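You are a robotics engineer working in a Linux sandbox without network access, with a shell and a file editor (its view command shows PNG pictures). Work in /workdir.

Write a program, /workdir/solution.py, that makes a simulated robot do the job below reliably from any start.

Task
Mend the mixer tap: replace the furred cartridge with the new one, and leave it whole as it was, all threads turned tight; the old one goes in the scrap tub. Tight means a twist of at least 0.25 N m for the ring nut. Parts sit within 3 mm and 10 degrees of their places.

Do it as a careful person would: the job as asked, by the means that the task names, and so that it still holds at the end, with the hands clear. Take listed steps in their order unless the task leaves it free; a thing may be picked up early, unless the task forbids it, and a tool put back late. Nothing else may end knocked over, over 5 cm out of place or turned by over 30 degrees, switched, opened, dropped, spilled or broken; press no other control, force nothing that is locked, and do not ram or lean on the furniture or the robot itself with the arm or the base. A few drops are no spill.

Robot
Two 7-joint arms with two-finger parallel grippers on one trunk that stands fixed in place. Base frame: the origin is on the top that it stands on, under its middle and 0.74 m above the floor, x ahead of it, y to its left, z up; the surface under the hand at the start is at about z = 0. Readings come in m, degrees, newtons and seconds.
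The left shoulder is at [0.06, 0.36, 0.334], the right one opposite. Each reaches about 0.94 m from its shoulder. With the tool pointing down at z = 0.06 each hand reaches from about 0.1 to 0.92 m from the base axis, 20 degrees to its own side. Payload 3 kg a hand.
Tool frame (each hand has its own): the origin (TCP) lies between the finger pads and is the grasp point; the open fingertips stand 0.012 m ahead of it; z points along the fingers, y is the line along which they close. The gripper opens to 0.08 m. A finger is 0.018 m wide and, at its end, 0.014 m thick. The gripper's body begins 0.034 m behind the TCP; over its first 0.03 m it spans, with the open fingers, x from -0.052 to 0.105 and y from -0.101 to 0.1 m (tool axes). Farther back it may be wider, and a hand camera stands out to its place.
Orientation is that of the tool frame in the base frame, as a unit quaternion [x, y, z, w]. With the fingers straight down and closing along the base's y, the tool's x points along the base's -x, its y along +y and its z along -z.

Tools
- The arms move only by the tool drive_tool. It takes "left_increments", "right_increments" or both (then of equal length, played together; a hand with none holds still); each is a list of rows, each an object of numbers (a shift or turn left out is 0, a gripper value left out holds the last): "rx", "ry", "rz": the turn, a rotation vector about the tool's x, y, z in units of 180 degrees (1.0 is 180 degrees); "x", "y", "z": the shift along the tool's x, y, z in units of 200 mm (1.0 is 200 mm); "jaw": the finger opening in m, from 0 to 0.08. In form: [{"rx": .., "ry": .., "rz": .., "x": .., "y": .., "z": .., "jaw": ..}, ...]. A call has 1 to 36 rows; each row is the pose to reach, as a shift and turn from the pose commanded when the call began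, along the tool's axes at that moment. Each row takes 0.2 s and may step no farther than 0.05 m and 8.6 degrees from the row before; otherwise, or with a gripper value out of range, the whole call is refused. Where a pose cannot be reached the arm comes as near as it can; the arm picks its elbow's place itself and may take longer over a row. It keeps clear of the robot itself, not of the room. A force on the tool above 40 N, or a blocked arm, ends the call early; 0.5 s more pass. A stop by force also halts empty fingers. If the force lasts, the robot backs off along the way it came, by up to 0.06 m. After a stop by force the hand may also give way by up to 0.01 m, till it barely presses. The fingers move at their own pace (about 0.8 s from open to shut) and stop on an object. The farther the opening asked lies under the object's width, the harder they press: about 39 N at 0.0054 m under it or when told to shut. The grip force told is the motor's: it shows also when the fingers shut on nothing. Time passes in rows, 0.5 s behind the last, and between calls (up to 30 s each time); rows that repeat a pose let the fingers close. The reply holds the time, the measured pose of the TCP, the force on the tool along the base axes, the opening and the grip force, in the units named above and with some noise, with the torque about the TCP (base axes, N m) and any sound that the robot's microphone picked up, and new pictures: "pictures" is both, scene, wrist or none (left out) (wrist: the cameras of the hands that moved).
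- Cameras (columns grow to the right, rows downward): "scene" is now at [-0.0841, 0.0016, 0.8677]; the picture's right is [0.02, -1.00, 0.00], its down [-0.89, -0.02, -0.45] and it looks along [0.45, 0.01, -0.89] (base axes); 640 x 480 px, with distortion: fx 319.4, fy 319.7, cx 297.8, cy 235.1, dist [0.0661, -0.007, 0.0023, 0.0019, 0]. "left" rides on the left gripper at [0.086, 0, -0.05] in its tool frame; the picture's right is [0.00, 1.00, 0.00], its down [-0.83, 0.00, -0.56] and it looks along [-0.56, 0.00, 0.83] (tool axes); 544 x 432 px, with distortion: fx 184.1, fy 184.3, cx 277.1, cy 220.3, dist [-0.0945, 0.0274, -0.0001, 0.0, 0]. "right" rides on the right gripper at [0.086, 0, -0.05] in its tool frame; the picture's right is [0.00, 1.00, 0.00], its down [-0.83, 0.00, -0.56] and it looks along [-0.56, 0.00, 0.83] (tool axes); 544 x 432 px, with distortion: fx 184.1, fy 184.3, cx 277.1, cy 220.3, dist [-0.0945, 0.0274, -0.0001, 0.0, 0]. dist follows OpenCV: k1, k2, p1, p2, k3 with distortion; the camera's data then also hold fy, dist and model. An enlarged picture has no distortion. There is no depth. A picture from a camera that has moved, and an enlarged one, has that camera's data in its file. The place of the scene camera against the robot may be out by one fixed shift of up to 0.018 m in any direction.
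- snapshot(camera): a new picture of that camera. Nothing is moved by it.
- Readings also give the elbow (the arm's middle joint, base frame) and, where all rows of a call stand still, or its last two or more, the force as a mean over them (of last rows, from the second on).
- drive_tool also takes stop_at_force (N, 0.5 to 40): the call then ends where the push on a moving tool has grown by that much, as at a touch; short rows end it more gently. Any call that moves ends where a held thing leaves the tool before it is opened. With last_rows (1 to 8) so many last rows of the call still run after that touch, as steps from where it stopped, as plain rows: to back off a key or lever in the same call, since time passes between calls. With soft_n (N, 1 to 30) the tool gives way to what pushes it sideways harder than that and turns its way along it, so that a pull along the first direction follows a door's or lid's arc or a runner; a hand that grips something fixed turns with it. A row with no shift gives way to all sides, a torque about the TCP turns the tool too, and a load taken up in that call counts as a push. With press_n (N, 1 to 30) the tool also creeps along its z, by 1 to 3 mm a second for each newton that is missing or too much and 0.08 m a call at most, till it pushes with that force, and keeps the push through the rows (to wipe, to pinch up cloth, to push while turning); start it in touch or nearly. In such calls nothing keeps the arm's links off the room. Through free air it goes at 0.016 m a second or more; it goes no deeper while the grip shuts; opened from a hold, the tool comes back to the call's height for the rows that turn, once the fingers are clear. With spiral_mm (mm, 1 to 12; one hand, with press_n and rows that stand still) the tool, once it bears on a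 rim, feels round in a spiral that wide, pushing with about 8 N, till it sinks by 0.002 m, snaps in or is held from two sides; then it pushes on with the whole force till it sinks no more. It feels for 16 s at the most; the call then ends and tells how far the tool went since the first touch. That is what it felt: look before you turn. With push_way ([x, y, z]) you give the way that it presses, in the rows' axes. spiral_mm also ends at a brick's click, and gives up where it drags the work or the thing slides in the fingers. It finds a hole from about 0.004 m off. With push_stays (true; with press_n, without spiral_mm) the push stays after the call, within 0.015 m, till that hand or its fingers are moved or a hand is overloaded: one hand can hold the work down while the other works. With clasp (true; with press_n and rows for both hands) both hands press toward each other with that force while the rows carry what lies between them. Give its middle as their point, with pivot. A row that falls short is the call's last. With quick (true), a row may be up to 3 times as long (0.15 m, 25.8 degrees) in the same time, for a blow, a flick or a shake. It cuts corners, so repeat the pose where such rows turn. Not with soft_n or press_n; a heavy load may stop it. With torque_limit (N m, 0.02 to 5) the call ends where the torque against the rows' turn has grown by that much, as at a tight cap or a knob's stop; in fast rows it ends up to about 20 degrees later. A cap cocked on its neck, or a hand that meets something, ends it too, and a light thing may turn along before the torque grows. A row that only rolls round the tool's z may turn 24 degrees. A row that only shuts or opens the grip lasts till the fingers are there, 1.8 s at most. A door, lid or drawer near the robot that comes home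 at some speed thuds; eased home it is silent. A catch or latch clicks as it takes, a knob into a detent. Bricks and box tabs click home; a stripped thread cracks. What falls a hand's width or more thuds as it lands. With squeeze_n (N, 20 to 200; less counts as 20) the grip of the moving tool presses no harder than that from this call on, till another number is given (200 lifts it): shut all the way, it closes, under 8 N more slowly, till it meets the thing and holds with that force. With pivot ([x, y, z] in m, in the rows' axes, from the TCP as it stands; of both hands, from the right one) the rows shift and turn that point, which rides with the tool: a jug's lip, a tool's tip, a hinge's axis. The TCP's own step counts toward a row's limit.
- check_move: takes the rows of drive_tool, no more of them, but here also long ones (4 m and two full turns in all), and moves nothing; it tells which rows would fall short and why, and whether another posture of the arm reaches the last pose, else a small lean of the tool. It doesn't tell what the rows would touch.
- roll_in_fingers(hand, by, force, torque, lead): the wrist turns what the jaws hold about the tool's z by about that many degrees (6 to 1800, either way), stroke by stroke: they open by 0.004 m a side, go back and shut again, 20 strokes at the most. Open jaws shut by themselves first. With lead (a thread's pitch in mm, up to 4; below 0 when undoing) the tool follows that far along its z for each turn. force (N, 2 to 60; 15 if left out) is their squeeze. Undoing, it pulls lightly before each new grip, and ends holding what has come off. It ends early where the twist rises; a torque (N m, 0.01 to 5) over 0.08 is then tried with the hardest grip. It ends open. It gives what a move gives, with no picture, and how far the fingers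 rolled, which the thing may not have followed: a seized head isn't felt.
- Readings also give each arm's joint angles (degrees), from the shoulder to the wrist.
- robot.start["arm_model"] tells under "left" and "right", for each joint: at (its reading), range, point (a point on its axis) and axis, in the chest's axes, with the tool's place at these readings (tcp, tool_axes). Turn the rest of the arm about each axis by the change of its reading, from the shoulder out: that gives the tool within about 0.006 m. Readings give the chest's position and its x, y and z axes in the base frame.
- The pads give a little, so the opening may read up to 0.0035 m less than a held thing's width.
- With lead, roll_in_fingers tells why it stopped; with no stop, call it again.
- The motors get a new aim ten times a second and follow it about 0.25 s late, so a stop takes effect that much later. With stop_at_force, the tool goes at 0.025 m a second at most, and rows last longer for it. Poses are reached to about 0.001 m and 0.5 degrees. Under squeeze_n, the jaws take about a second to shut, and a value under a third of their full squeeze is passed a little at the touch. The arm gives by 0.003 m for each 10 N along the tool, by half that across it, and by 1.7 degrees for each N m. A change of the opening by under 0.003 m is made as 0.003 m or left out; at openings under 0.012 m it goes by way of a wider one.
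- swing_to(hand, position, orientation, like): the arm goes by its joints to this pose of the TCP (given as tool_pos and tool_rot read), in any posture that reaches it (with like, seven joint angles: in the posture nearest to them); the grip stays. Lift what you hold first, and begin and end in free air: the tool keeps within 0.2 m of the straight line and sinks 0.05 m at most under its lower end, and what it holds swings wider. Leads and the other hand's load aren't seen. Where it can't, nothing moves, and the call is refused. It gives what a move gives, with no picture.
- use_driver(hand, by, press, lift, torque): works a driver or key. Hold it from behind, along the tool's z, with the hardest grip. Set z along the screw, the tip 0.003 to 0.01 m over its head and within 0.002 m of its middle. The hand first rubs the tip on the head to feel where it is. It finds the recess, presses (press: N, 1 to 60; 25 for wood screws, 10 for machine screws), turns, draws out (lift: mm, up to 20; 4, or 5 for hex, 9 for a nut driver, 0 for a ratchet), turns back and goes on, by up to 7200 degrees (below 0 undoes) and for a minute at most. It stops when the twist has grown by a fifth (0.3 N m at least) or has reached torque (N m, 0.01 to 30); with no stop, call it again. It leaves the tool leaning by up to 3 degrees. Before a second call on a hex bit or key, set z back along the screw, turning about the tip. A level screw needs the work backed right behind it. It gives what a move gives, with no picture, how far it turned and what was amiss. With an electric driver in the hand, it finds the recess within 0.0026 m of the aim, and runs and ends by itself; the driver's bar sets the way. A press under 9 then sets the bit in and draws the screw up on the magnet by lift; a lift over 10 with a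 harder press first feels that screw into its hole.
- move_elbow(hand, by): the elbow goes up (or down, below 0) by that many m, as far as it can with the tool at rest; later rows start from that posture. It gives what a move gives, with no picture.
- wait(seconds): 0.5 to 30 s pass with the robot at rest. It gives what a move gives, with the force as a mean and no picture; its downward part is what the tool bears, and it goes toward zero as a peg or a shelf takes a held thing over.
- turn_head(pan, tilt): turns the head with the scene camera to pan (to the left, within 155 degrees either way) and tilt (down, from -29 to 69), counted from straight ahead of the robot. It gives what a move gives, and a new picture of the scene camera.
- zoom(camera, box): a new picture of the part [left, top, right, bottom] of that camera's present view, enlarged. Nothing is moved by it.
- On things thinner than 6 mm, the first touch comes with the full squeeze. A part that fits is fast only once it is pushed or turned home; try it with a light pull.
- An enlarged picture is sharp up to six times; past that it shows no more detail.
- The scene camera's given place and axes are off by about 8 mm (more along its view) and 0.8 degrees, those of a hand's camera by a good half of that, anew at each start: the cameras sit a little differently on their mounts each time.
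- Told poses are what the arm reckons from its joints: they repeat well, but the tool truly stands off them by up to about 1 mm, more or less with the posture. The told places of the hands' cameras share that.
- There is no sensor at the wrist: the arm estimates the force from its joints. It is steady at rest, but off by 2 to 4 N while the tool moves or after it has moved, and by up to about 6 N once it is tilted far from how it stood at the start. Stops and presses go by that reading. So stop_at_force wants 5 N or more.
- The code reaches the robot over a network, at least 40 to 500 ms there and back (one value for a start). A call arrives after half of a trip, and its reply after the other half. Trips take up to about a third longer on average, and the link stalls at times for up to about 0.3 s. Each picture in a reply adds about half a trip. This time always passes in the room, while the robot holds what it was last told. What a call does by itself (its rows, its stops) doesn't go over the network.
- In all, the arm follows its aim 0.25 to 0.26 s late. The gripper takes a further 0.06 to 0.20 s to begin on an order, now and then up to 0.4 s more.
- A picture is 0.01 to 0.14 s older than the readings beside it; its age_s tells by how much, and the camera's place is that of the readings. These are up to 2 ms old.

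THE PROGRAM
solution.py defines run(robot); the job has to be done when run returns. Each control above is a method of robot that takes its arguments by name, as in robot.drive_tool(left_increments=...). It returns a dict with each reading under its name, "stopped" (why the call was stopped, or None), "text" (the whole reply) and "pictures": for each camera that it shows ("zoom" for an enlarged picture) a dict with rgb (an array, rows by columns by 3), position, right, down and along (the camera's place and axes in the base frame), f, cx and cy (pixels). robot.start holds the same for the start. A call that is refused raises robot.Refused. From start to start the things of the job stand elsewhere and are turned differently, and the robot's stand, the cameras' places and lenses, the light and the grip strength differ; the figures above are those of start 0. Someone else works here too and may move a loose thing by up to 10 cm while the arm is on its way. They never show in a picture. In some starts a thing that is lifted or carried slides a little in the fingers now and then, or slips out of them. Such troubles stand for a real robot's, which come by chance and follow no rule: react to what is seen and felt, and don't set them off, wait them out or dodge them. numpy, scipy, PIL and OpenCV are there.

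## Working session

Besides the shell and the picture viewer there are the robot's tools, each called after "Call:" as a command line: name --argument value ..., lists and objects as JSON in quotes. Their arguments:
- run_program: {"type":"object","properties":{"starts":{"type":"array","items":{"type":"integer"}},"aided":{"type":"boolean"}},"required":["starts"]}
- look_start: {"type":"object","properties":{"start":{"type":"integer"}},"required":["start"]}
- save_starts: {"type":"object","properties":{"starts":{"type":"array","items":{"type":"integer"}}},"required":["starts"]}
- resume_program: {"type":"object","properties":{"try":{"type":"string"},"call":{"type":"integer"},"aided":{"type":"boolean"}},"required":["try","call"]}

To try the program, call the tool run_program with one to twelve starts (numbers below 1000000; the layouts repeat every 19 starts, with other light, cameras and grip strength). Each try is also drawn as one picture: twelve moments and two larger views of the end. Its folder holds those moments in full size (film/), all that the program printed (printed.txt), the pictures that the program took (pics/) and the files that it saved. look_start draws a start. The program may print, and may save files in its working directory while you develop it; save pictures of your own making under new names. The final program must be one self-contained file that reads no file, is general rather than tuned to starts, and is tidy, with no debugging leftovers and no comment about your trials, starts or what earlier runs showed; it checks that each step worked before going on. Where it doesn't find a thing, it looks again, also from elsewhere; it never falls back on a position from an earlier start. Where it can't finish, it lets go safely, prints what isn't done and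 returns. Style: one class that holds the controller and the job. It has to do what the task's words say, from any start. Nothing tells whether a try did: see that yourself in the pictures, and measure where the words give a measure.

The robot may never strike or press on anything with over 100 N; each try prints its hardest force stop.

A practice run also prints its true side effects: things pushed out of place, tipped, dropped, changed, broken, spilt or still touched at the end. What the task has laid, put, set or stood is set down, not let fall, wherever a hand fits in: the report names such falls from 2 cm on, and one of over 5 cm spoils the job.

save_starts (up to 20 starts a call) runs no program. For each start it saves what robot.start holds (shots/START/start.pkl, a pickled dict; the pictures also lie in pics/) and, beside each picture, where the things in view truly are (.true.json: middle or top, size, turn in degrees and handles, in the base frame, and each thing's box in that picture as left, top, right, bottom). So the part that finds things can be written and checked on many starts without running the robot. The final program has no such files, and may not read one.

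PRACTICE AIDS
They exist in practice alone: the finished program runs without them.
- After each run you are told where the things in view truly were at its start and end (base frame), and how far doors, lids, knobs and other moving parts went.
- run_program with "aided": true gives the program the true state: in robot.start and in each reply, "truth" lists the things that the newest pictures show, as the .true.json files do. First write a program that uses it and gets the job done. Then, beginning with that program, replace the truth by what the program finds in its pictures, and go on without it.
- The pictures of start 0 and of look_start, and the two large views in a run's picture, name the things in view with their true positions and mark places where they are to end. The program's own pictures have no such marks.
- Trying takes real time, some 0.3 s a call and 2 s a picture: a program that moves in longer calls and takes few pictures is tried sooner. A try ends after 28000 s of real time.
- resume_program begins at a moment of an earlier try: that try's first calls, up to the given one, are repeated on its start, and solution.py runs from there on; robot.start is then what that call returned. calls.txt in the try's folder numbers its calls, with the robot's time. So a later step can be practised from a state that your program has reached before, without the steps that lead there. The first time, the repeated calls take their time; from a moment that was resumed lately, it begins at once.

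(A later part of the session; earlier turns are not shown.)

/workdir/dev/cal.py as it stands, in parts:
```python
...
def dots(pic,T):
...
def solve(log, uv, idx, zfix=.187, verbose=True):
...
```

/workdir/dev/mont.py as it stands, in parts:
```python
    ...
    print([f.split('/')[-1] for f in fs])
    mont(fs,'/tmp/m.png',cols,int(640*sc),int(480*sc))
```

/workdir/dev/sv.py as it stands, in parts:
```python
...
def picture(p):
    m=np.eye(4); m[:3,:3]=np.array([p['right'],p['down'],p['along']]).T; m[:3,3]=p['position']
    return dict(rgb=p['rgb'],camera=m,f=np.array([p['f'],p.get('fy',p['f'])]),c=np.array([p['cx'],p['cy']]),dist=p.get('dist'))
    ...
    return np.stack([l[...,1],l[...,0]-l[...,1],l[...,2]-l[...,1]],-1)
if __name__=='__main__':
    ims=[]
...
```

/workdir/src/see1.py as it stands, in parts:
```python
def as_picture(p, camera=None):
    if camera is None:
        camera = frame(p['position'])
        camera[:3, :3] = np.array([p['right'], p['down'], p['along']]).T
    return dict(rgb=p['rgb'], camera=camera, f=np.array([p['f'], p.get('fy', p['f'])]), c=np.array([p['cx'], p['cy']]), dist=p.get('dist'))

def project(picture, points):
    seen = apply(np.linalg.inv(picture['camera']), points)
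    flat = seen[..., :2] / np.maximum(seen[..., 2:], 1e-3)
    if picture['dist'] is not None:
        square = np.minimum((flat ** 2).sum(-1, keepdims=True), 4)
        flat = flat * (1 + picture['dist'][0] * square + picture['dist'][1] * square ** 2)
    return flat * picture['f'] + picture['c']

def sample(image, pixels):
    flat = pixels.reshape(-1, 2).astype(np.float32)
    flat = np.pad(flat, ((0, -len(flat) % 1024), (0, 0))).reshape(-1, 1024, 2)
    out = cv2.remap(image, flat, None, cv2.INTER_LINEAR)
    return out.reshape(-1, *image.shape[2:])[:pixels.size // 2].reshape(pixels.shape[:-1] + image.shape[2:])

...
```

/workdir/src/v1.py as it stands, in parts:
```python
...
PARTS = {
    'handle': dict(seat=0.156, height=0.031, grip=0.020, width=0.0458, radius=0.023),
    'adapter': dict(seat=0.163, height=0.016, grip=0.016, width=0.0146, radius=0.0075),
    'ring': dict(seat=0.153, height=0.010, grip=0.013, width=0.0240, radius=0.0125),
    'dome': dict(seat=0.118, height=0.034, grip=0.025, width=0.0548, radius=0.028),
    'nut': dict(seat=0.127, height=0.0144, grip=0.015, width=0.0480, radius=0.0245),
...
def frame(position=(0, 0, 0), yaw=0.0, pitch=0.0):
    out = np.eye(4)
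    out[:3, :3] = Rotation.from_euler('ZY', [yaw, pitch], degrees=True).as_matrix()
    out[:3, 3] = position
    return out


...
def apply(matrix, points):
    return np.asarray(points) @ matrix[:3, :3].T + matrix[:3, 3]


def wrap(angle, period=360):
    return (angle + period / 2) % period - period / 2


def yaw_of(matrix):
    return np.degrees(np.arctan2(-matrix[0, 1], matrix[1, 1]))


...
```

View /workdir/runs/026_start5/film.png

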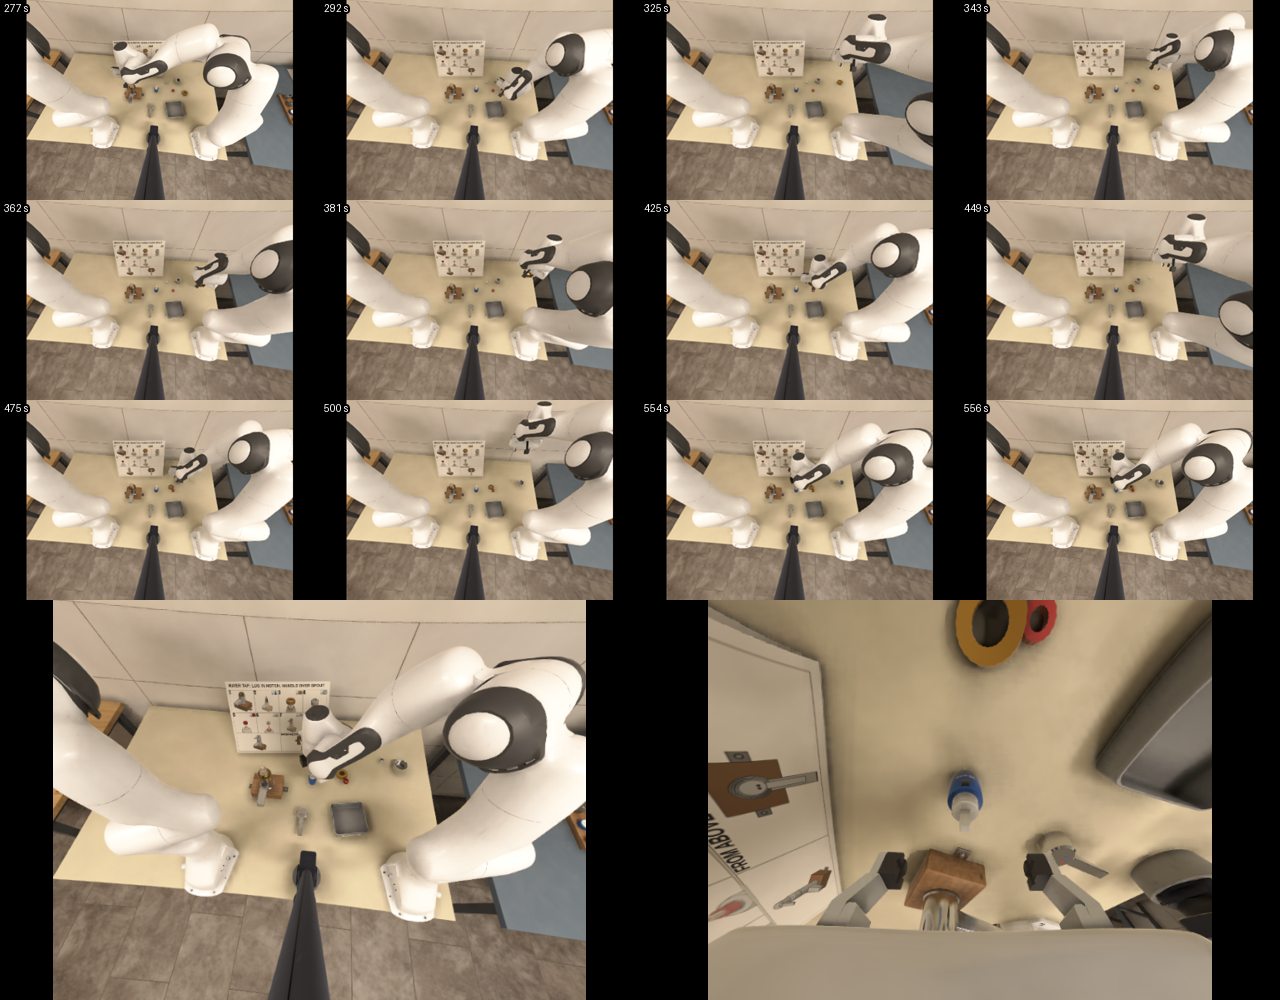

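```bash
cd /workdir; cat > dev/lg.py <<'E'
import pickle, sys, cv2, numpy as np
def load(run):
    import glob
    L=pickle.load(open(glob.glob(f'/workdir/runs/{run}*/log.pkl')[0],'rb'))
    return L
def rgb(l): return cv2.imdecode(np.frombuffer(l['pic']['png'],np.uint8),1)
def sheet(ims, out='/tmp/m.png', cols=4, w=400, h=320):
    rows=(len(ims)+cols-1)//cols; M=np.zeros((rows*h,cols*w,3),np.uint8)
    for i,(t,im) in enumerate(ims):
        s=min(w/im.shape[1],h/im.shape[0]); im=cv2.resize(im,None,fx=s,fy=s,interpolation=cv2.INTER_AREA)[:h,:w].copy()
        cv2.putText(im,t,(3,14),0,.5,(255,0,255),1,cv2.LINE_AA)
        M[(i//cols)*h:(i//cols)*h+im.shape[0],(i%cols)*w:(i%cols)*w+im.shape[1]]=im
    cv2.imwrite(out,M[...,::-1])
if __name__=='__main__':
    L=load(sys.argv[1]); keys=sys.argv[2].split(',')
    ims=[(f"{i} {l['tag']}",rgb(l)) for i,l in enumerate(L) if any(k in l['tag'] for k in keys)]
    sheet(ims[:20],cols=int(sys.argv[3]) if len(sys.argv)>3 else 4)
E
python3 dev/lg.py 024_start3 hover,fitted
```

```text
(no output)
```

View /tmp/m.png

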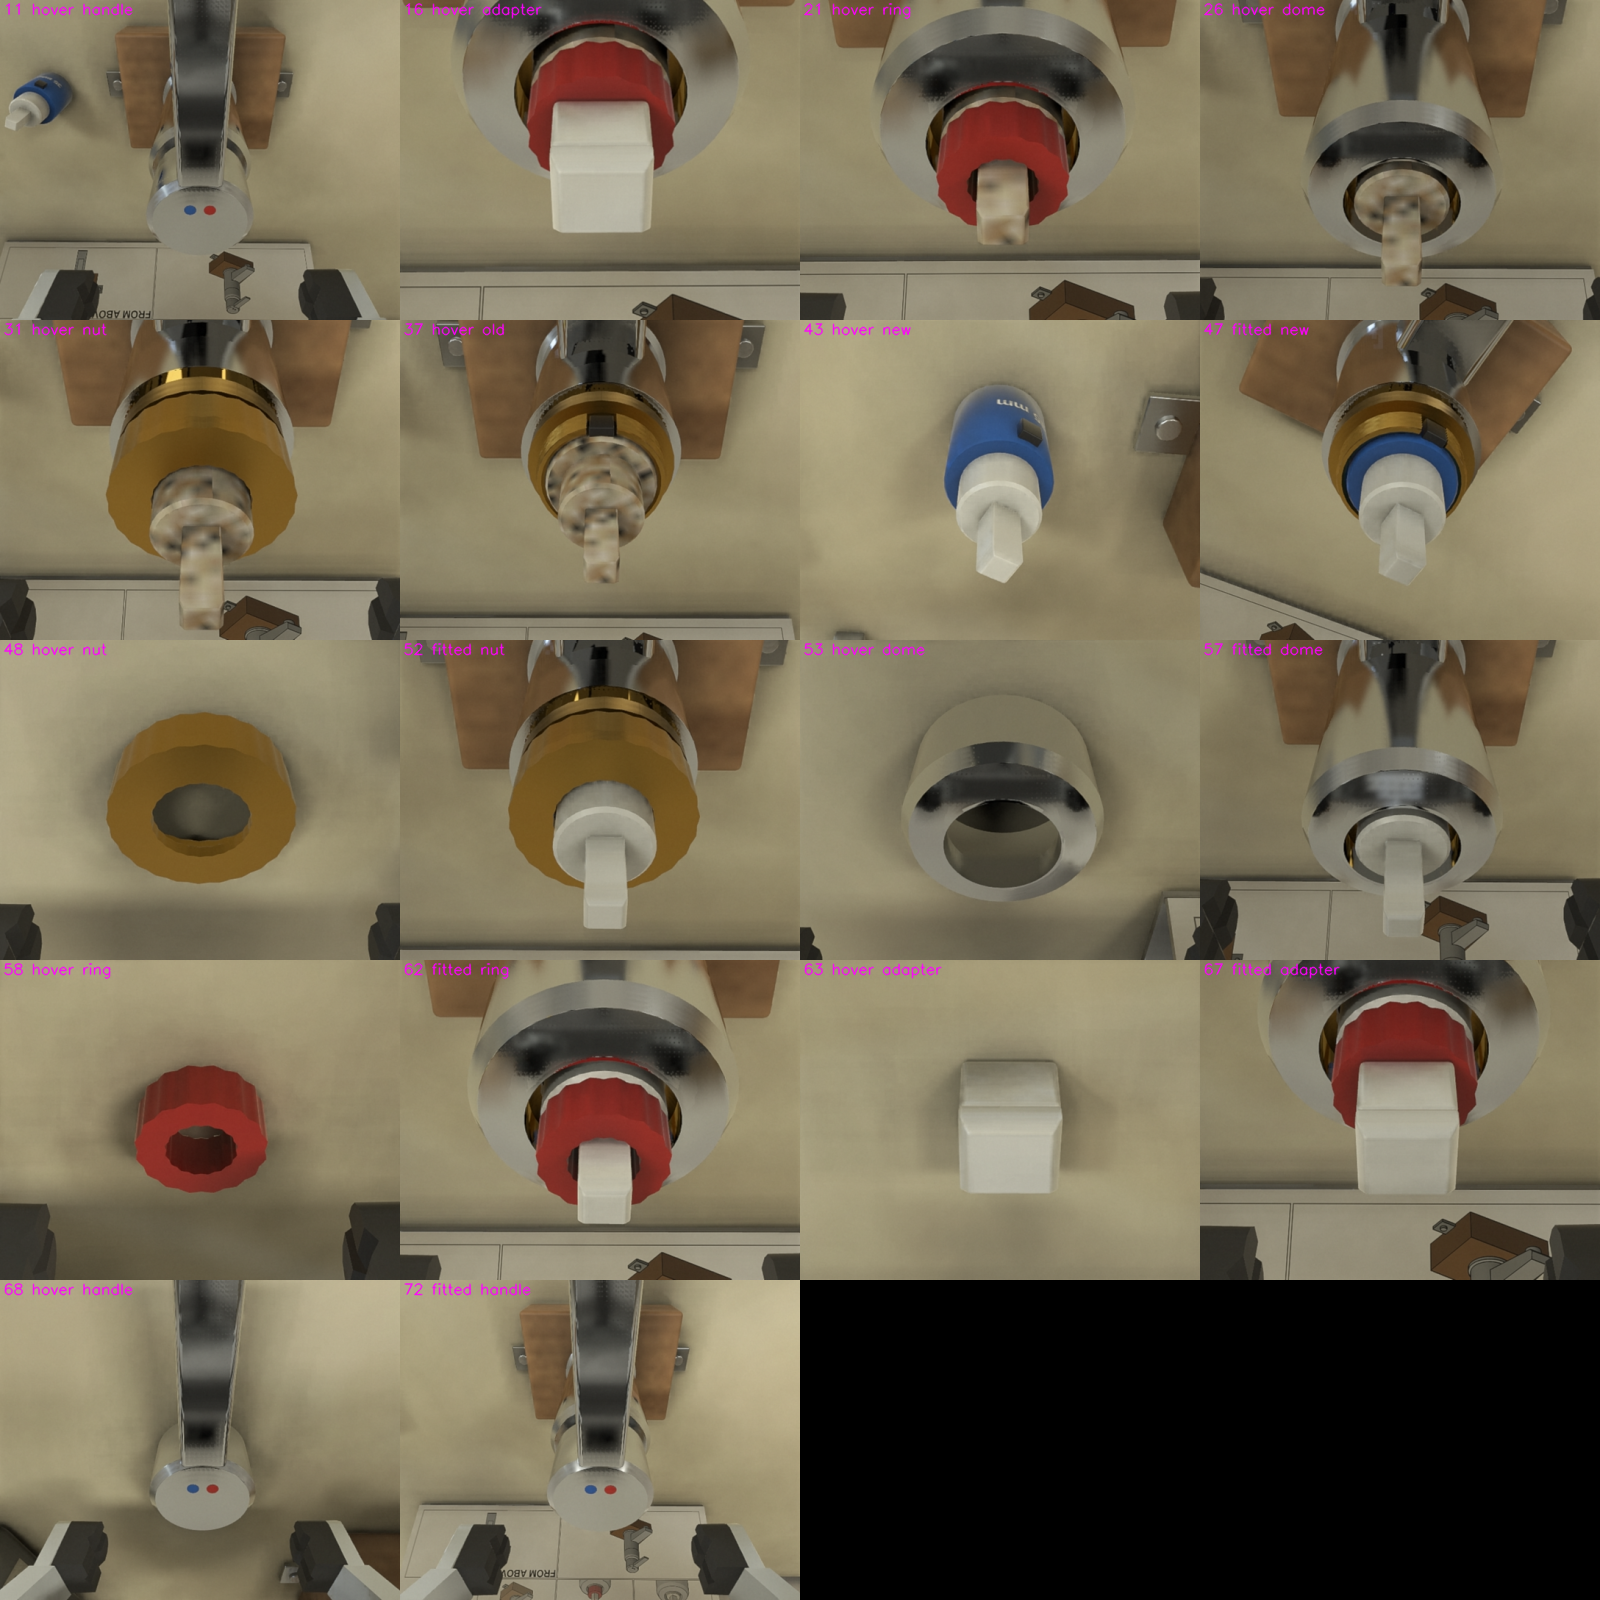

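```bash
cd /workdir; python3 - <<'E'
import pickle,glob
L=pickle.load(open('runs/026_start5/log.pkl','rb'))
for l in L: print(l['t'],l['tag'],list(l['truth']))
E
ls runs/026_start5/pics | wc -l; tail -30 runs/026_start5/calls.txt | cut -c1-200; grep -n DROP runs/026_start5/printed.txt
```

```text
282.4 w ['new', 'ring', 'adapter', 'nut', 'dome', 'handle', 'old', 'tub', 'leaflet']
284.6 w ['new', 'ring', 'adapter', 'nut', 'dome', 'handle', 'old', 'tub', 'leaflet']
290.8 hover nut ['new', 'ring', 'adapter', 'nut', 'dome', 'handle', 'old', 'tub']
298.0 gripped nut ['new', 'ring', 'adapter', 'nut', 'dome', 'handle', 'old', 'tub']
307.7 drop ['new', 'ring', 'adapter', 'nut', 'dome', 'handle', 'old', 'tub']
312.6 hover nut ['new', 'ring', 'adapter', 'nut', 'dome', 'handle', 'old', 'tub']
316.7 gripped nut ['new', 'ring', 'adapter', 'nut', 'dome', 'handle', 'old', 'tub']
326.2 drop ['new', 'ring', 'adapter', 'nut', 'dome', 'handle', 'old', 'tub']
331.3 hover nut ['new', 'ring', 'adapter', 'nut', 'dome', 'handle', 'old', 'tub']
337.3 gripped nut ['new', 'ring', 'adapter', 'nut', 'dome', 'handle', 'old', 'tub']
346.5 drop ['new', 'ring', 'adapter', 'nut', 'dome', 'handle', 'old', 'tub']
351.7 hover nut ['new', 'ring', 'adapter', 'nut', 'dome', 'handle', 'old', 'tub']
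358.9 gripped nut ['new', 'ring', 'adapter', 'nut', 'dome', 'handle', 'old', 'tub']
367.6 drop ['new', 'ring', 'adapter', 'nut', 'dome', 'handle', 'old', 'tub']
372.5 hover nut ['new', 'ring', 'adapter', 'nut', 'dome', 'handle', 'old', 'tub']
379.2 gripped nut ['new', 'ring', 'adapter', 'nut', 'dome', 'handle', 'old', 'tub']
388.7 drop ['new', 'ring', 'adapter', 'nut', 'dome', 'handle', 'old', 'tub']
393.5 hover nut ['new', 'ring', 'adapter', 'nut', 'dome', 'handle', 'old', 'tub']
399.7 gripped nut ['new', 'ring', 'adapter', 'nut', 'dome', 'handle', 'old', 'tub']
409.0 drop ['new', 'ring', 'adapter', 'nut', 'dome', 'handle', 'old', 'tub']
416.1 hover nut ['new', 'ring', 'adapter', 'nut', 'dome', 'handle', 'old', 'tub']
421.4 gripped nut ['new', 'ring', 'adapter', 'nut', 'dome', 'handle', 'old', 'tub']
426.1 carried nut ['new', 'ring', 'adapter', 'nut', 'dome', 'handle', 'old', 'tub', 'leaflet']
431.9 put nut ['new', 'ring', 'adapter', 'nut', 'dome', 'handle', 'old', 'tub', 'leaflet']
437.5 hover adapter ['new', 'ring', 'adapter', 'nut', 'dome', 'handle', 'old', 'tub', 'leaflet']
441.2 gripped adapter ['new', 'ring', 'adapter', 'nut', 'dome', 'handle', 'old', 'tub', 'leaflet']
450.8 drop ['new', 'ring', 'adapter', 'nut', 'dome', 'handle', 'old', 'tub']
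455.7 hover adapter ['new', 'ring', 'adapter', 'nut', 'dome', 'handle', 'old', 'tub']
461.4 gripped adapter ['new', 'ring', 'adapter', 'nut', 'dome', 'handle', 'old', 'tub']
470.1 drop ['new', 'ring', 'adapter', 'nut', 'dome', 'handle', 'old', 'tub']
474.9 hover dome ['new', 'ring', 'adapter', 'nut', 'dome', 'handle', 'old', 'tub', 'leaflet']
482.3 gripped dome ['new', 'ring', 'adapter', 'nut', 'dome', 'handle', 'old', 'tub', 'leaflet']
491.5 drop []
495.1 hover dome []
495.1 hover-wide dome []
497.4 hover dome []
497.4 hover-wide dome []
499.9 hover dome []
499.9 hover-wide dome []
502.4 hover dome []
502.4 hover-wide dome []
512.4 hover handle []
512.4 hover-wide handle []
516.9 hover handle []
516.9 hover-wide handle []
519.2 hover handle []
519.2 hover-wide handle []
521.6 hover handle []
521.6 hover-wide handle []
523.9 hover handle []
523.9 hover-wide handle []
526.2 hover handle []
526.2 hover-wide handle []
528.5 hover handle []
528.5 hover-wide handle []
530.8 hover handle []
530.8 hover-wide handle []
537.6 hover new []
537.6 hover-wide new []
540.0 hover new []
540.0 hover-wide new []
542.4 hover new []
542.4 hover-wide new []
544.8 hover new []
544.8 hover-wide new []
547.1 hover new []
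547.1 hover-wide new []
549.5 hover new []
549.5 hover-wide new []
551.9 hover new []
551.9 hover-wide new []
554.3 hover new []
554.3 hover-wide new []
148
448 541.5 s drive_tool
449 542.4 s drive_tool
450 542.5 s zoom
451 542.6 s snapshot
452 542.9 s check_move
453 543.9 s drive_tool
454 544.8 s drive_tool
455 544.9 s zoom
456 545.0 s snapshot
457 545.3 s check_move
458 546.3 s drive_tool
459 547.1 s drive_tool
460 547.2 s zoom
461 547.4 s snapshot
462 547.7 s check_move
463 548.7 s drive_tool
464 549.5 s drive_tool
465 549.6 s zoom
466 549.8 s snapshot
467 550.1 s check_move
468 551.1 s drive_tool
469 551.9 s drive_tool
470 552.0 s zoom
471 552.2 s snapshot
472 552.5 s check_move
473 553.5 s drive_tool
474 554.3 s drive_tool
475 554.5 s zoom
476 554.6 s snapshot
477 556.1 s drive_tool
3:DROP nut 0.19 0.03 True [0.554, -0.286, 0.007] -130.0 0
6:DROP nut 0.19 0.02 True [0.527, -0.376, 0.007] -129.0 0
9:DROP nut 0.1 0.03 True [0.471, -0.344, 0.007] -129.0 0
12:DROP nut 0.1 0.02 True [0.467, -0.356, 0.007] -129.0 0
15:DROP nut 0.19 0.03 True [0.498, -0.275, 0.007] -129.0 0
17:DROP nut 0.05 0.02 True [0.473, -0.3, 0.007] -129.0 0
24:DROP adapter 0.19 0.03 True [0.566, -0.292, 0.008] -90.0 0
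27:DROP adapter 0.19 0.02 True [0.544, -0.298, 0.008] 3.0 180
30:DROP dome 0.19 0.03 False [0.635, -0.298, 0.206] -90.0 0
```

```bash
cd /workdir; python3 dev/lg.py 024_start3 gripped,over
```

```text
(no output)
```

View /tmp/m.png

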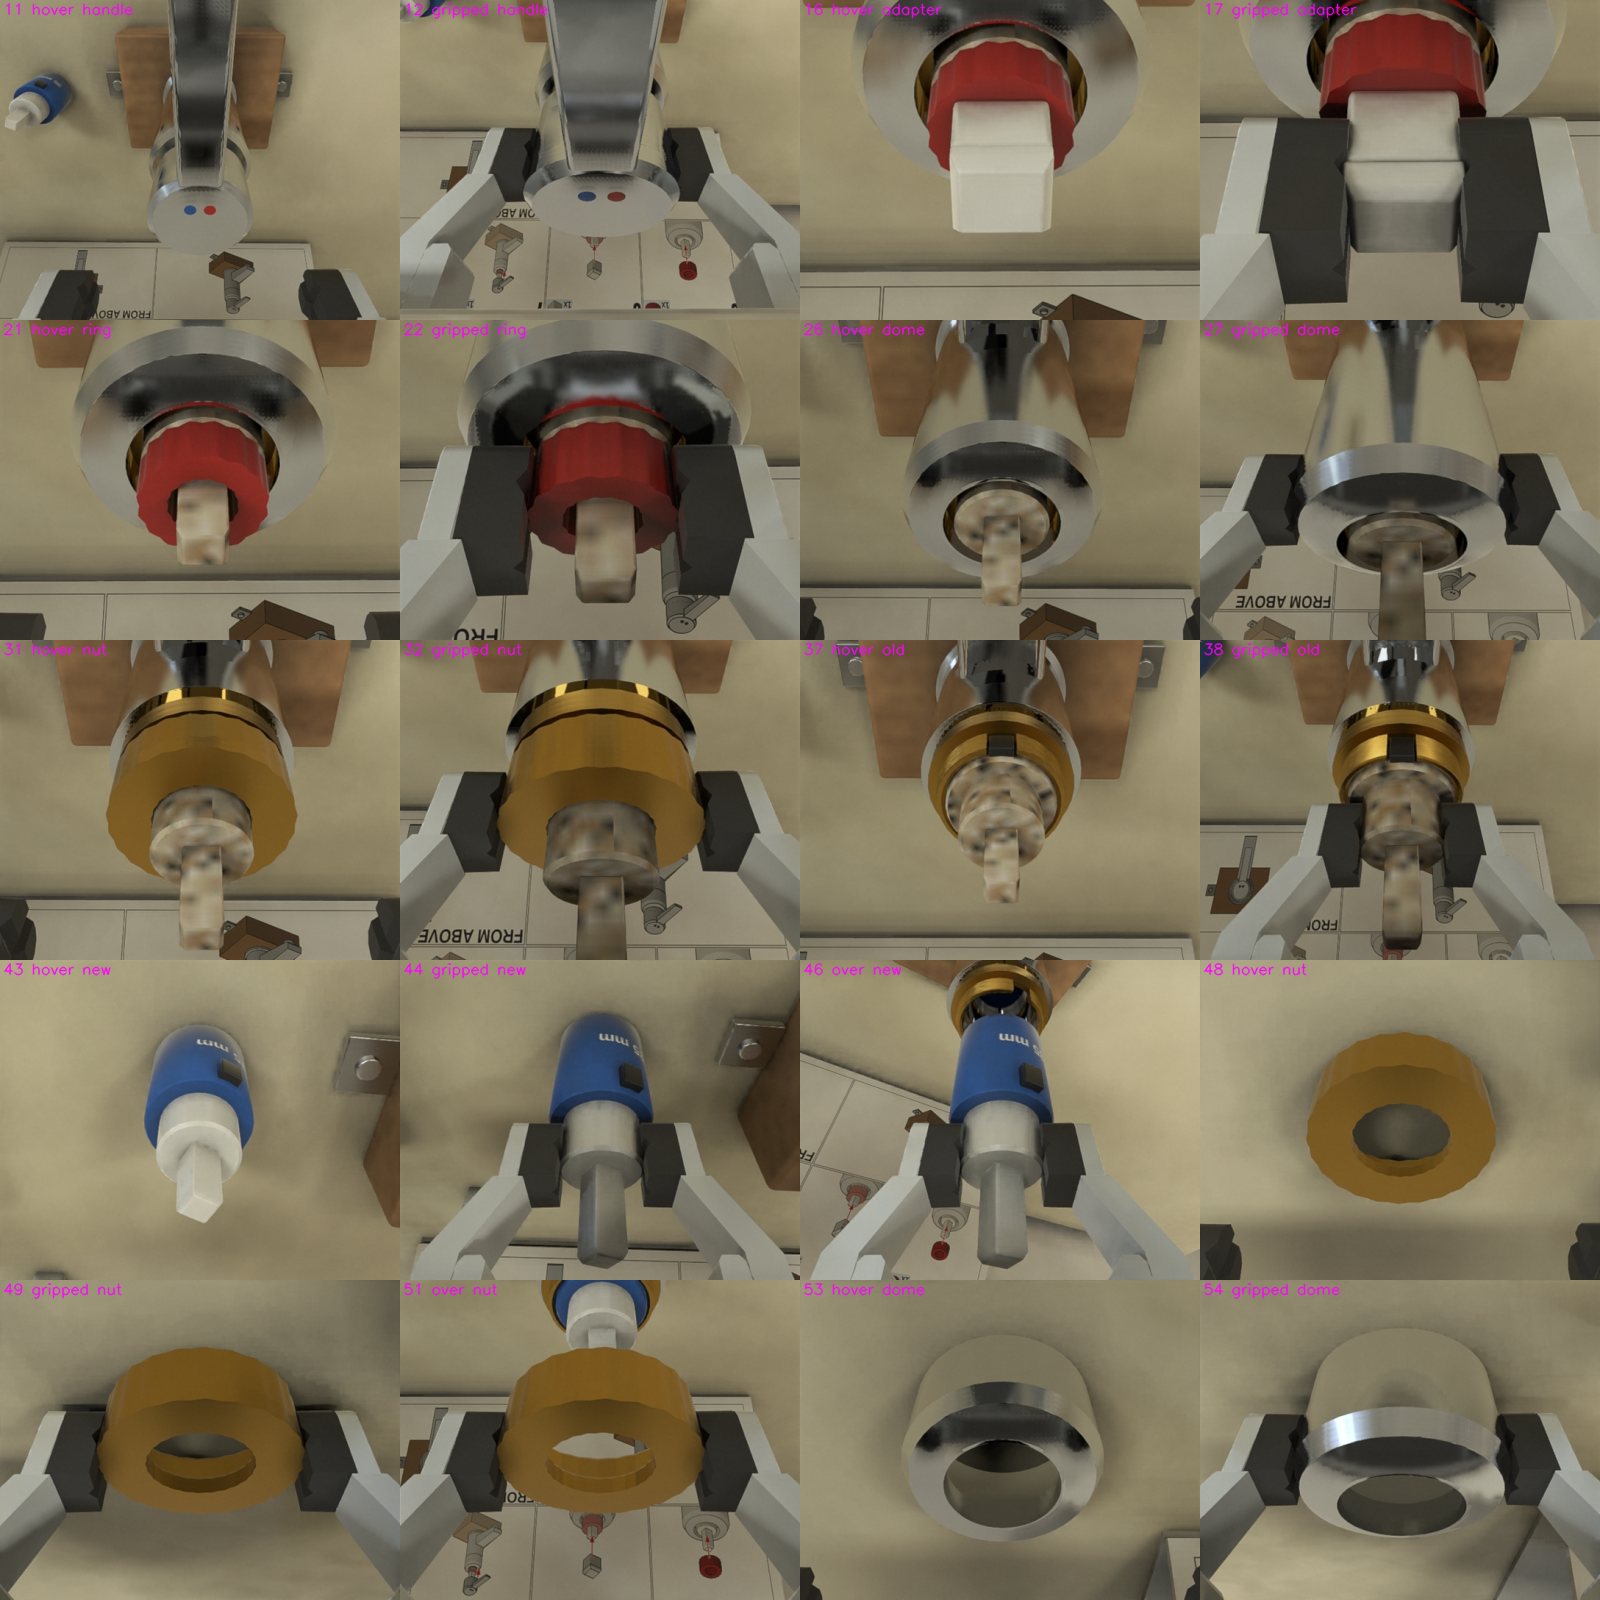

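```bash
cd /workdir; cat > src/see2.py <<'E'

from functools import lru_cache
from scipy.spatial import ConvexHull


def lathe(*profile, x=0.0, y=0.0):
    angles = np.radians(np.arange(0, 360, 10))
    return [(x + r * np.cos(a), y + r * np.sin(a), z) for r, z in profile for a in angles]


def prism(*profile):
    return [(i * half, j * half, z) for half, z in profile for i in (-1, 1) for j in (-1, 1)]


def slab(*profile):
    return [(x, side * half, z) for x, half, z in profile for side in (-1, 1)]


def cartridge(body, neck):
    return [(body, lathe((17.5, 0), (17.5, 40.8), (16.7, 41.8))), (neck, lathe((12.4, 41.8), (12.4, 57), (11.5, 58))),
            (neck, prism((4.5, 58), (4.5, 78), (3.9, 79))),
            ('dark', slab((-17, 3.5, 30), (-20.3, 3.5, 30), (-20.3, 3.5, 38), (-17, 3.5, 38)))]


SHAPES = {
    'handle': [('chrome', lathe((23, 0), (23, 28), (20, 31))),
               ('chrome', slab((-20, 8, 30), (-20, 8, 22), (-95, 8, 30), (-95, 8, 35))),
               ('red', lathe((2.5, 31), (2.5, 31.2), x=-8, y=4)), ('blue', lathe((2.5, 31), (2.5, 31.2), x=-8, y=-4)),
               (None, prism((8, 0), (8, -.2)))],
    'adapter': [('white', prism((7.5, 0), (7.5, 14.5), (6.5, 16))), (None, prism((4.7, 0), (4.7, -.2)))],
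    'ring': [('red', lathe((12.2, 0), (12.2, 10))), (None, lathe((6.65, -.2), (6.65, 10.2)))],
    'dome': [('chrome', lathe((28, 0), (27.9, 26.2), (25, 31.1), (15.4, 34.1))), (None, lathe((15.3, 34.1), (15.3, 34.3))),
             (None, lathe((26, 0), (26, -.2)))],
    'nut': [('brass', lathe((24.2, 0), (24.2, 14.4))), (None, lathe((13, 14.4), (13, 14.6))), (None, lathe((20, 0), (20, -.2)))],
    'old': cartridge('furred', 'furred'),
    'new': cartridge('blue', 'white'),
}


@lru_cache(maxsize=None)
def model(name):
    planes, edges, faces = [], [], []
    chance = np.random.default_rng(0)
    for colour, corners in SHAPES[name]:
        hull = ConvexHull(np.array(corners) / 1000)
        planes.append(np.unique(hull.equations.round(7), axis=0))
        normals, triangles = hull.equations[:, :3], hull.points[hull.simplices]
        for (one, corner), other in np.ndenumerate(hull.neighbors):
            if other > one and normals[one] @ normals[other] < 0.9999:
                a, b = np.delete(triangles[one], corner, 0)
                length = np.linalg.norm(b - a)
                count = int(length / 0.0015 + chance.random())
                edges += [np.r_[a + (b - a) * (i + .5) / count, (b - a) / length, normals[one], normals[other]] for i in range(count)]
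        if colour:
            area = np.linalg.norm(np.cross(triangles[:, 1] - triangles[:, 0], triangles[:, 2] - triangles[:, 0]), axis=1)
            picked = triangles[chance.choice(len(area), 100, p=area / area.sum())]
            faces.append((colour, (chance.dirichlet([1, 1, 1], 100)[..., None] * picked).sum(1)))
    return planes, np.array(edges).reshape(-1, 4, 3), faces


def in_sight(name, points, eye):
    clear = np.ones(len(points), bool)
    for planes in model(name)[0]:
        depth = points @ planes[:, :3].T + planes[:, 3] + 0.00003
        slope = (eye - points) @ planes[:, :3].T + 1e-12
        cross = -depth / slope
        clear &= np.where(slope < 0, cross, 0).max(1).clip(0) > np.where(slope > 0, cross, 1).min(1)
    return clear


def contours(picture, name, place):
    eye = apply(np.linalg.inv(place), picture['camera'][:3, 3])
    points, ways, one, other = model(name)[1].transpose(1, 0, 2)
    facing = [((eye - points) * normal).sum(1) > 0 for normal in (one, other)]
    shown = (facing[0] != facing[1]) | (facing[0] & ((one * other).sum(1) < 0.93))
    shown[shown] = in_sight(name, points[shown], eye)
    points, ways = points[shown], ways[shown]
    pixels = project(picture, apply(place, points))
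    along = project(picture, apply(place, points + 0.0002 * ways)) - pixels
    return points, pixels, along[:, ::-1] * [1, -1] / (np.linalg.norm(along, axis=1, keepdims=True) + 1e-9)


def edge_map(picture, blur):
    blur = max(0.9, round(blur, 1))
    if blur not in picture:
        light = cv2.GaussianBlur(np.log(picture['rgb'].astype(np.float32) + 20), (0, 0), blur)
        light = light + 1.5 * (light - light.mean(2, keepdims=True))
        dx, dy = (cv2.Sobel(light, -1, *order, scale=blur / 8) for order in ((1, 0), (0, 1)))
        xx, xy, yy = (dx * dx).sum(2), (dx * dy).sum(2), (dy * dy).sum(2)
        strongest = cv2.dilate(xx + yy, np.ones((2 * int(1.5 * blur) + 1,) * 2, np.uint8))
        picture[blur] = np.dstack([xx - yy, 2 * xy]) / (strongest + 0.025 ** 2)[..., None]
    return picture[blur]


def edginess(picture, blur, pixels, normals):
    x, y = np.moveaxis(normals, -1, 0)
    return (sample(edge_map(picture, blur), pixels) * np.stack([x * x - y * y, 2 * x * y], -1)).sum(-1)


def scale_at(picture, place):
    return picture['f'][0] / apply(np.linalg.inv(picture['camera']), place[:3, 3])[2]


def centre_of(name, place):
    return apply(place, (0, 0, PARTS[name]['height'] / 2))


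def refine(picture, name, place, freedoms, reaches=(.003, .002, .0012, .0007, .0007)):
    freedoms = np.array(freedoms, float)
    scale = scale_at(picture, place)
    for reach in reaches:
        points, pixels, normals = contours(picture, name, place)
        offsets = np.linspace(-1, 1, 25) * reach * scale
        profile = edginess(picture, .0002 * scale, pixels + offsets[:, None, None] * normals, normals)
        profile *= np.exp(-(offsets / reach / scale) ** 2 / 2)[:, None]
        found, trust = offsets[profile.argmax(0)], profile.max(0).clip(0) ** 2
        points, centre = apply(place, points), centre_of(name, place)
        slopes = np.array([((project(picture, points + 1e-5 * (way[:3] + np.cross(way[3:], points - centre))) - pixels) * normals).sum(1) / 1e-5
                           for way in freedoms]).T
        stiff = np.diag((scale * np.where(freedoms[:, 3:].any(1), 0.004, 0.1)) ** 2)
        step = np.zeros(len(freedoms))
        for _ in range(6):
            weight = trust / (1 + ((found - slopes @ step) / (0.35 * reach * scale)) ** 2)
            step = np.linalg.solve(slopes.T * weight @ slopes + stiff, slopes.T * weight @ found)
        shift, turn = np.split(step @ freedoms, 2)
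        move = frame(centre + shift)
        move[:3, :3] = Rotation.from_rotvec(turn).as_matrix()
        place = move @ frame(-centre) @ place
    _, pixels, normals = contours(picture, name, place)
    offsets = np.linspace(-1, 1, 7) * max(.0004 * scale, 1)
    return edginess(picture, .0002 * scale, pixels + offsets[:, None, None] * normals, normals).max(0).clip(0).mean(), place
E
cat > dev/plib.py <<'E'
import sys, pickle, glob
sys.path.insert(0,'/workdir/dev')
exec(open('/workdir/src/v1.py').read()); exec(open('/workdir/src/see1.py').read()); exec(open('/workdir/src/see2.py').read())
import lg, cal
np.set_printoptions(precision=4, suppress=True, linewidth=200)
OFF = {'handle':(-.0365,0,.018),'new':(-.0013,0,.0395),'old':(-.0013,0,.0395)}
def true(l,name):
    t=l['truth'][name]
    return frame(t['centre'], t['yaw']+90)@frame(-np.array(OFF.get(name,(0,0,PARTS[name]['height']/2))))
MOUNT=frame((.0862,0,-.05)); s=.5625; c=np.sqrt(1-s*s); MOUNT[:3,:3]=np.array([[0,1,0],[-c,0,-s],[-s,0,c]]).T
def pic(l,mount): return as_picture(dict(l['pic'],rgb=lg.rgb(l)), l['tool']@mount)
def calibrate(L):
    C=[l for l in L if l['tag']=='calib']; T=true(C[0],'dome')[:3,3].round(3)
    uv=[]
    for l in C:
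        cam=l['tool']@MOUNT; p=dict(l['pic'],rgb=lg.rgb(l),position=cam[:3,3],right=cam[:3,0],down=cam[:3,1],along=cam[:3,2]); uv.append(cal.dots(p,T))
    def mount(v):
        m=frame(v[3:6]); m[:3,:3]=Rotation.from_rotvec(v[:3]).as_matrix(); return MOUNT@m
    P=[as_picture(dict(l['pic'],rgb=None)) for l in C]
    def res(v):
        D=np.c_[v[6:].reshape(2,2),[.187,.187]]
        return np.concatenate([((project(dict(p,camera=l['tool']@mount(v)),D)-u)/p['f']*130).ravel() for p,l,u in zip(P,C,uv)])
    r=least_squares(res,np.r_[np.zeros(6),T[:2],T[:2]],loss='soft_l1',f_scale=.3)
    return mount(r.x), r.x[6:].reshape(2,2), T, r.fun.std(), len(C)
RUNS=['021_start0','021_start1','021_start2','022_start1','022_start2','022_start3','024_start3','024_start4','024_start5','024_start6','024_start7','024_start8']
def mounts():
    try: return pickle.load(open('/workdir/dev/mounts.pkl','rb'))
    except FileNotFoundError: pass
    M={r:calibrate(lg.load(r)) for r in RUNS}
    pickle.dump(M,open('/workdir/dev/mounts.pkl','wb')); return M
def draw(p,name,place,col=(0,255,0),im=None):
    im=p['rgb'].copy() if im is None else im
    for u in contours(p,name,place)[1]: cv2.circle(im,tuple(int(x) for x in (u*16).round()),16,col,-1,cv2.LINE_AA,4)
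    return im
I6=np.eye(6)
E
cat > dev/p1.py <<'E'
from plib import *
for r,(m,D,T,rms,n) in mounts().items():
    d=np.linalg.inv(MOUNT)@m
    print(r,n,'rms %.2f'%rms,'t',(d[:3,3]*1000).round(1),'r',np.degrees(Rotation.from_matrix(d[:3,:3]).as_rotvec()).round(2),'dots',((D-T[:2])*1000).ravel().round(2))
r='024_start3'; L=lg.load(r); m=mounts()[r][0]; ims=[]
import time
for i,l in enumerate(L):
    w=l['tag'].split()
    if w[0] in('hover','over') and i>40 and w[1] in l['truth']:
        p=pic(l,m); P=true(l,w[1]); t=time.time()
        q,Q=refine(p,w[1],P,I6[[0,1,2,5]])
        print(l['tag'],'%.2f'%q,((Q-P)[:3,3]*1000).round(1),round(wrap(yaw_of(Q)-yaw_of(P)),1),'%.2fs'%(time.time()-t))
        ims.append((l['tag'],draw(p,w[1],Q)))
lg.sheet(ims,cols=3,w=544,h=435)
E
cd dev; python3 p1.py
```

```text
021_start0 7 rms 0.07 t [ 3.4  3.2 -2.4] r [ 0.08  0.18 -0.03] dots [-8.45  3.97 -8.46 -4.02]
021_start1 7 rms 0.17 t [ 2.2 -8.1  1.9] r [-0.21 -0.06  0.39] dots [-8.03  3.93 -8.03 -4.08]
021_start2 6 rms 0.10 t [ 0.7 -1.9 -2.8] r [-0.27  0.05 -0.23] dots [-8.35  4.02 -8.34 -4.02]
022_start1 7 rms 0.07 t [ 2.3 -7.9  1.9] r [-0.14 -0.1   0.84] dots [-7.88  4.13 -7.95 -3.89]
022_start2 6 rms 0.03 t [ 0.5 -2.  -2.8] r [-0.33  0.12 -0.17] dots [-8.32  3.92 -8.31 -4.12]
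022_start3 7 rms 0.09 t [-0.3 -1.3  2.8] r [-0.2   0.06 -0.04] dots [-7.93  3.97 -7.94 -4.04]
024_start3 7 rms 0.08 t [-0.1 -2.5  3.3] r [-0.71 -0.02  0.26] dots [-7.72  3.92 -7.76 -4.05]
024_start4 7 rms 0.10 t [-2.8  2.3  1.9] r [-0.27  0.08 -0.42] dots [-8.09  4.03 -8.08 -3.96]
024_start5 7 rms 0.06 t [ -0.5  -0.5 -11.6] r [-0.21 -0.08 -0.46] dots [-7.87  3.91 -7.87 -4.11]
024_start6 7 rms 0.12 t [  3.5  -0.7 -11.3] r [-0.57  0.33  0.24] dots [-7.85  3.86 -7.87 -4.13]
024_start7 7 rms 0.09 t [1.  0.4 1.6] r [-0.19 -0.32  0.25] dots [-8.25  4.39 -8.26 -3.62]
024_start8 7 rms 0.03 t [ 4.3  3.8 12.8] r [-0.06 -0.39  0.34] dots [-8.44  4.37 -8.43 -3.63]
hover new 0.66 [ 1.3 -0.8 -2.2] -2.7 0.07s
over new 0.60 [ 0.9  0.1 -0.7] 0.1 0.02s
hover nut 0.84 [ 0.9 -0.3  0.2] 1.2 0.03s
over nut 0.76 [-0.5 -0.7 -0.7] -4.1 0.02s
hover dome 0.76 [ 0.2  0.1 -0.2] 2.5 0.05s
over dome 0.68 [-0.3  0.  -0.1] 1.0 0.02s
hover ring 0.79 [ 0.4  0.3 -0.1] -2.1 0.03s
over ring 0.73 [ 0.4  0.3 -0.1] -1.7 0.02s
hover adapter 0.68 [ 0.3 -0.3  0.9] -1.0 0.02s
over adapter 0.73 [ 2.1 -0.5 -1.1] 0.2 0.02s
hover handle 0.68 [ 0.9 -0.6 -0.3] -0.5 0.04s
over handle 0.57 [ 0.5 -0.  -0.4] -0.1 0.03s
```

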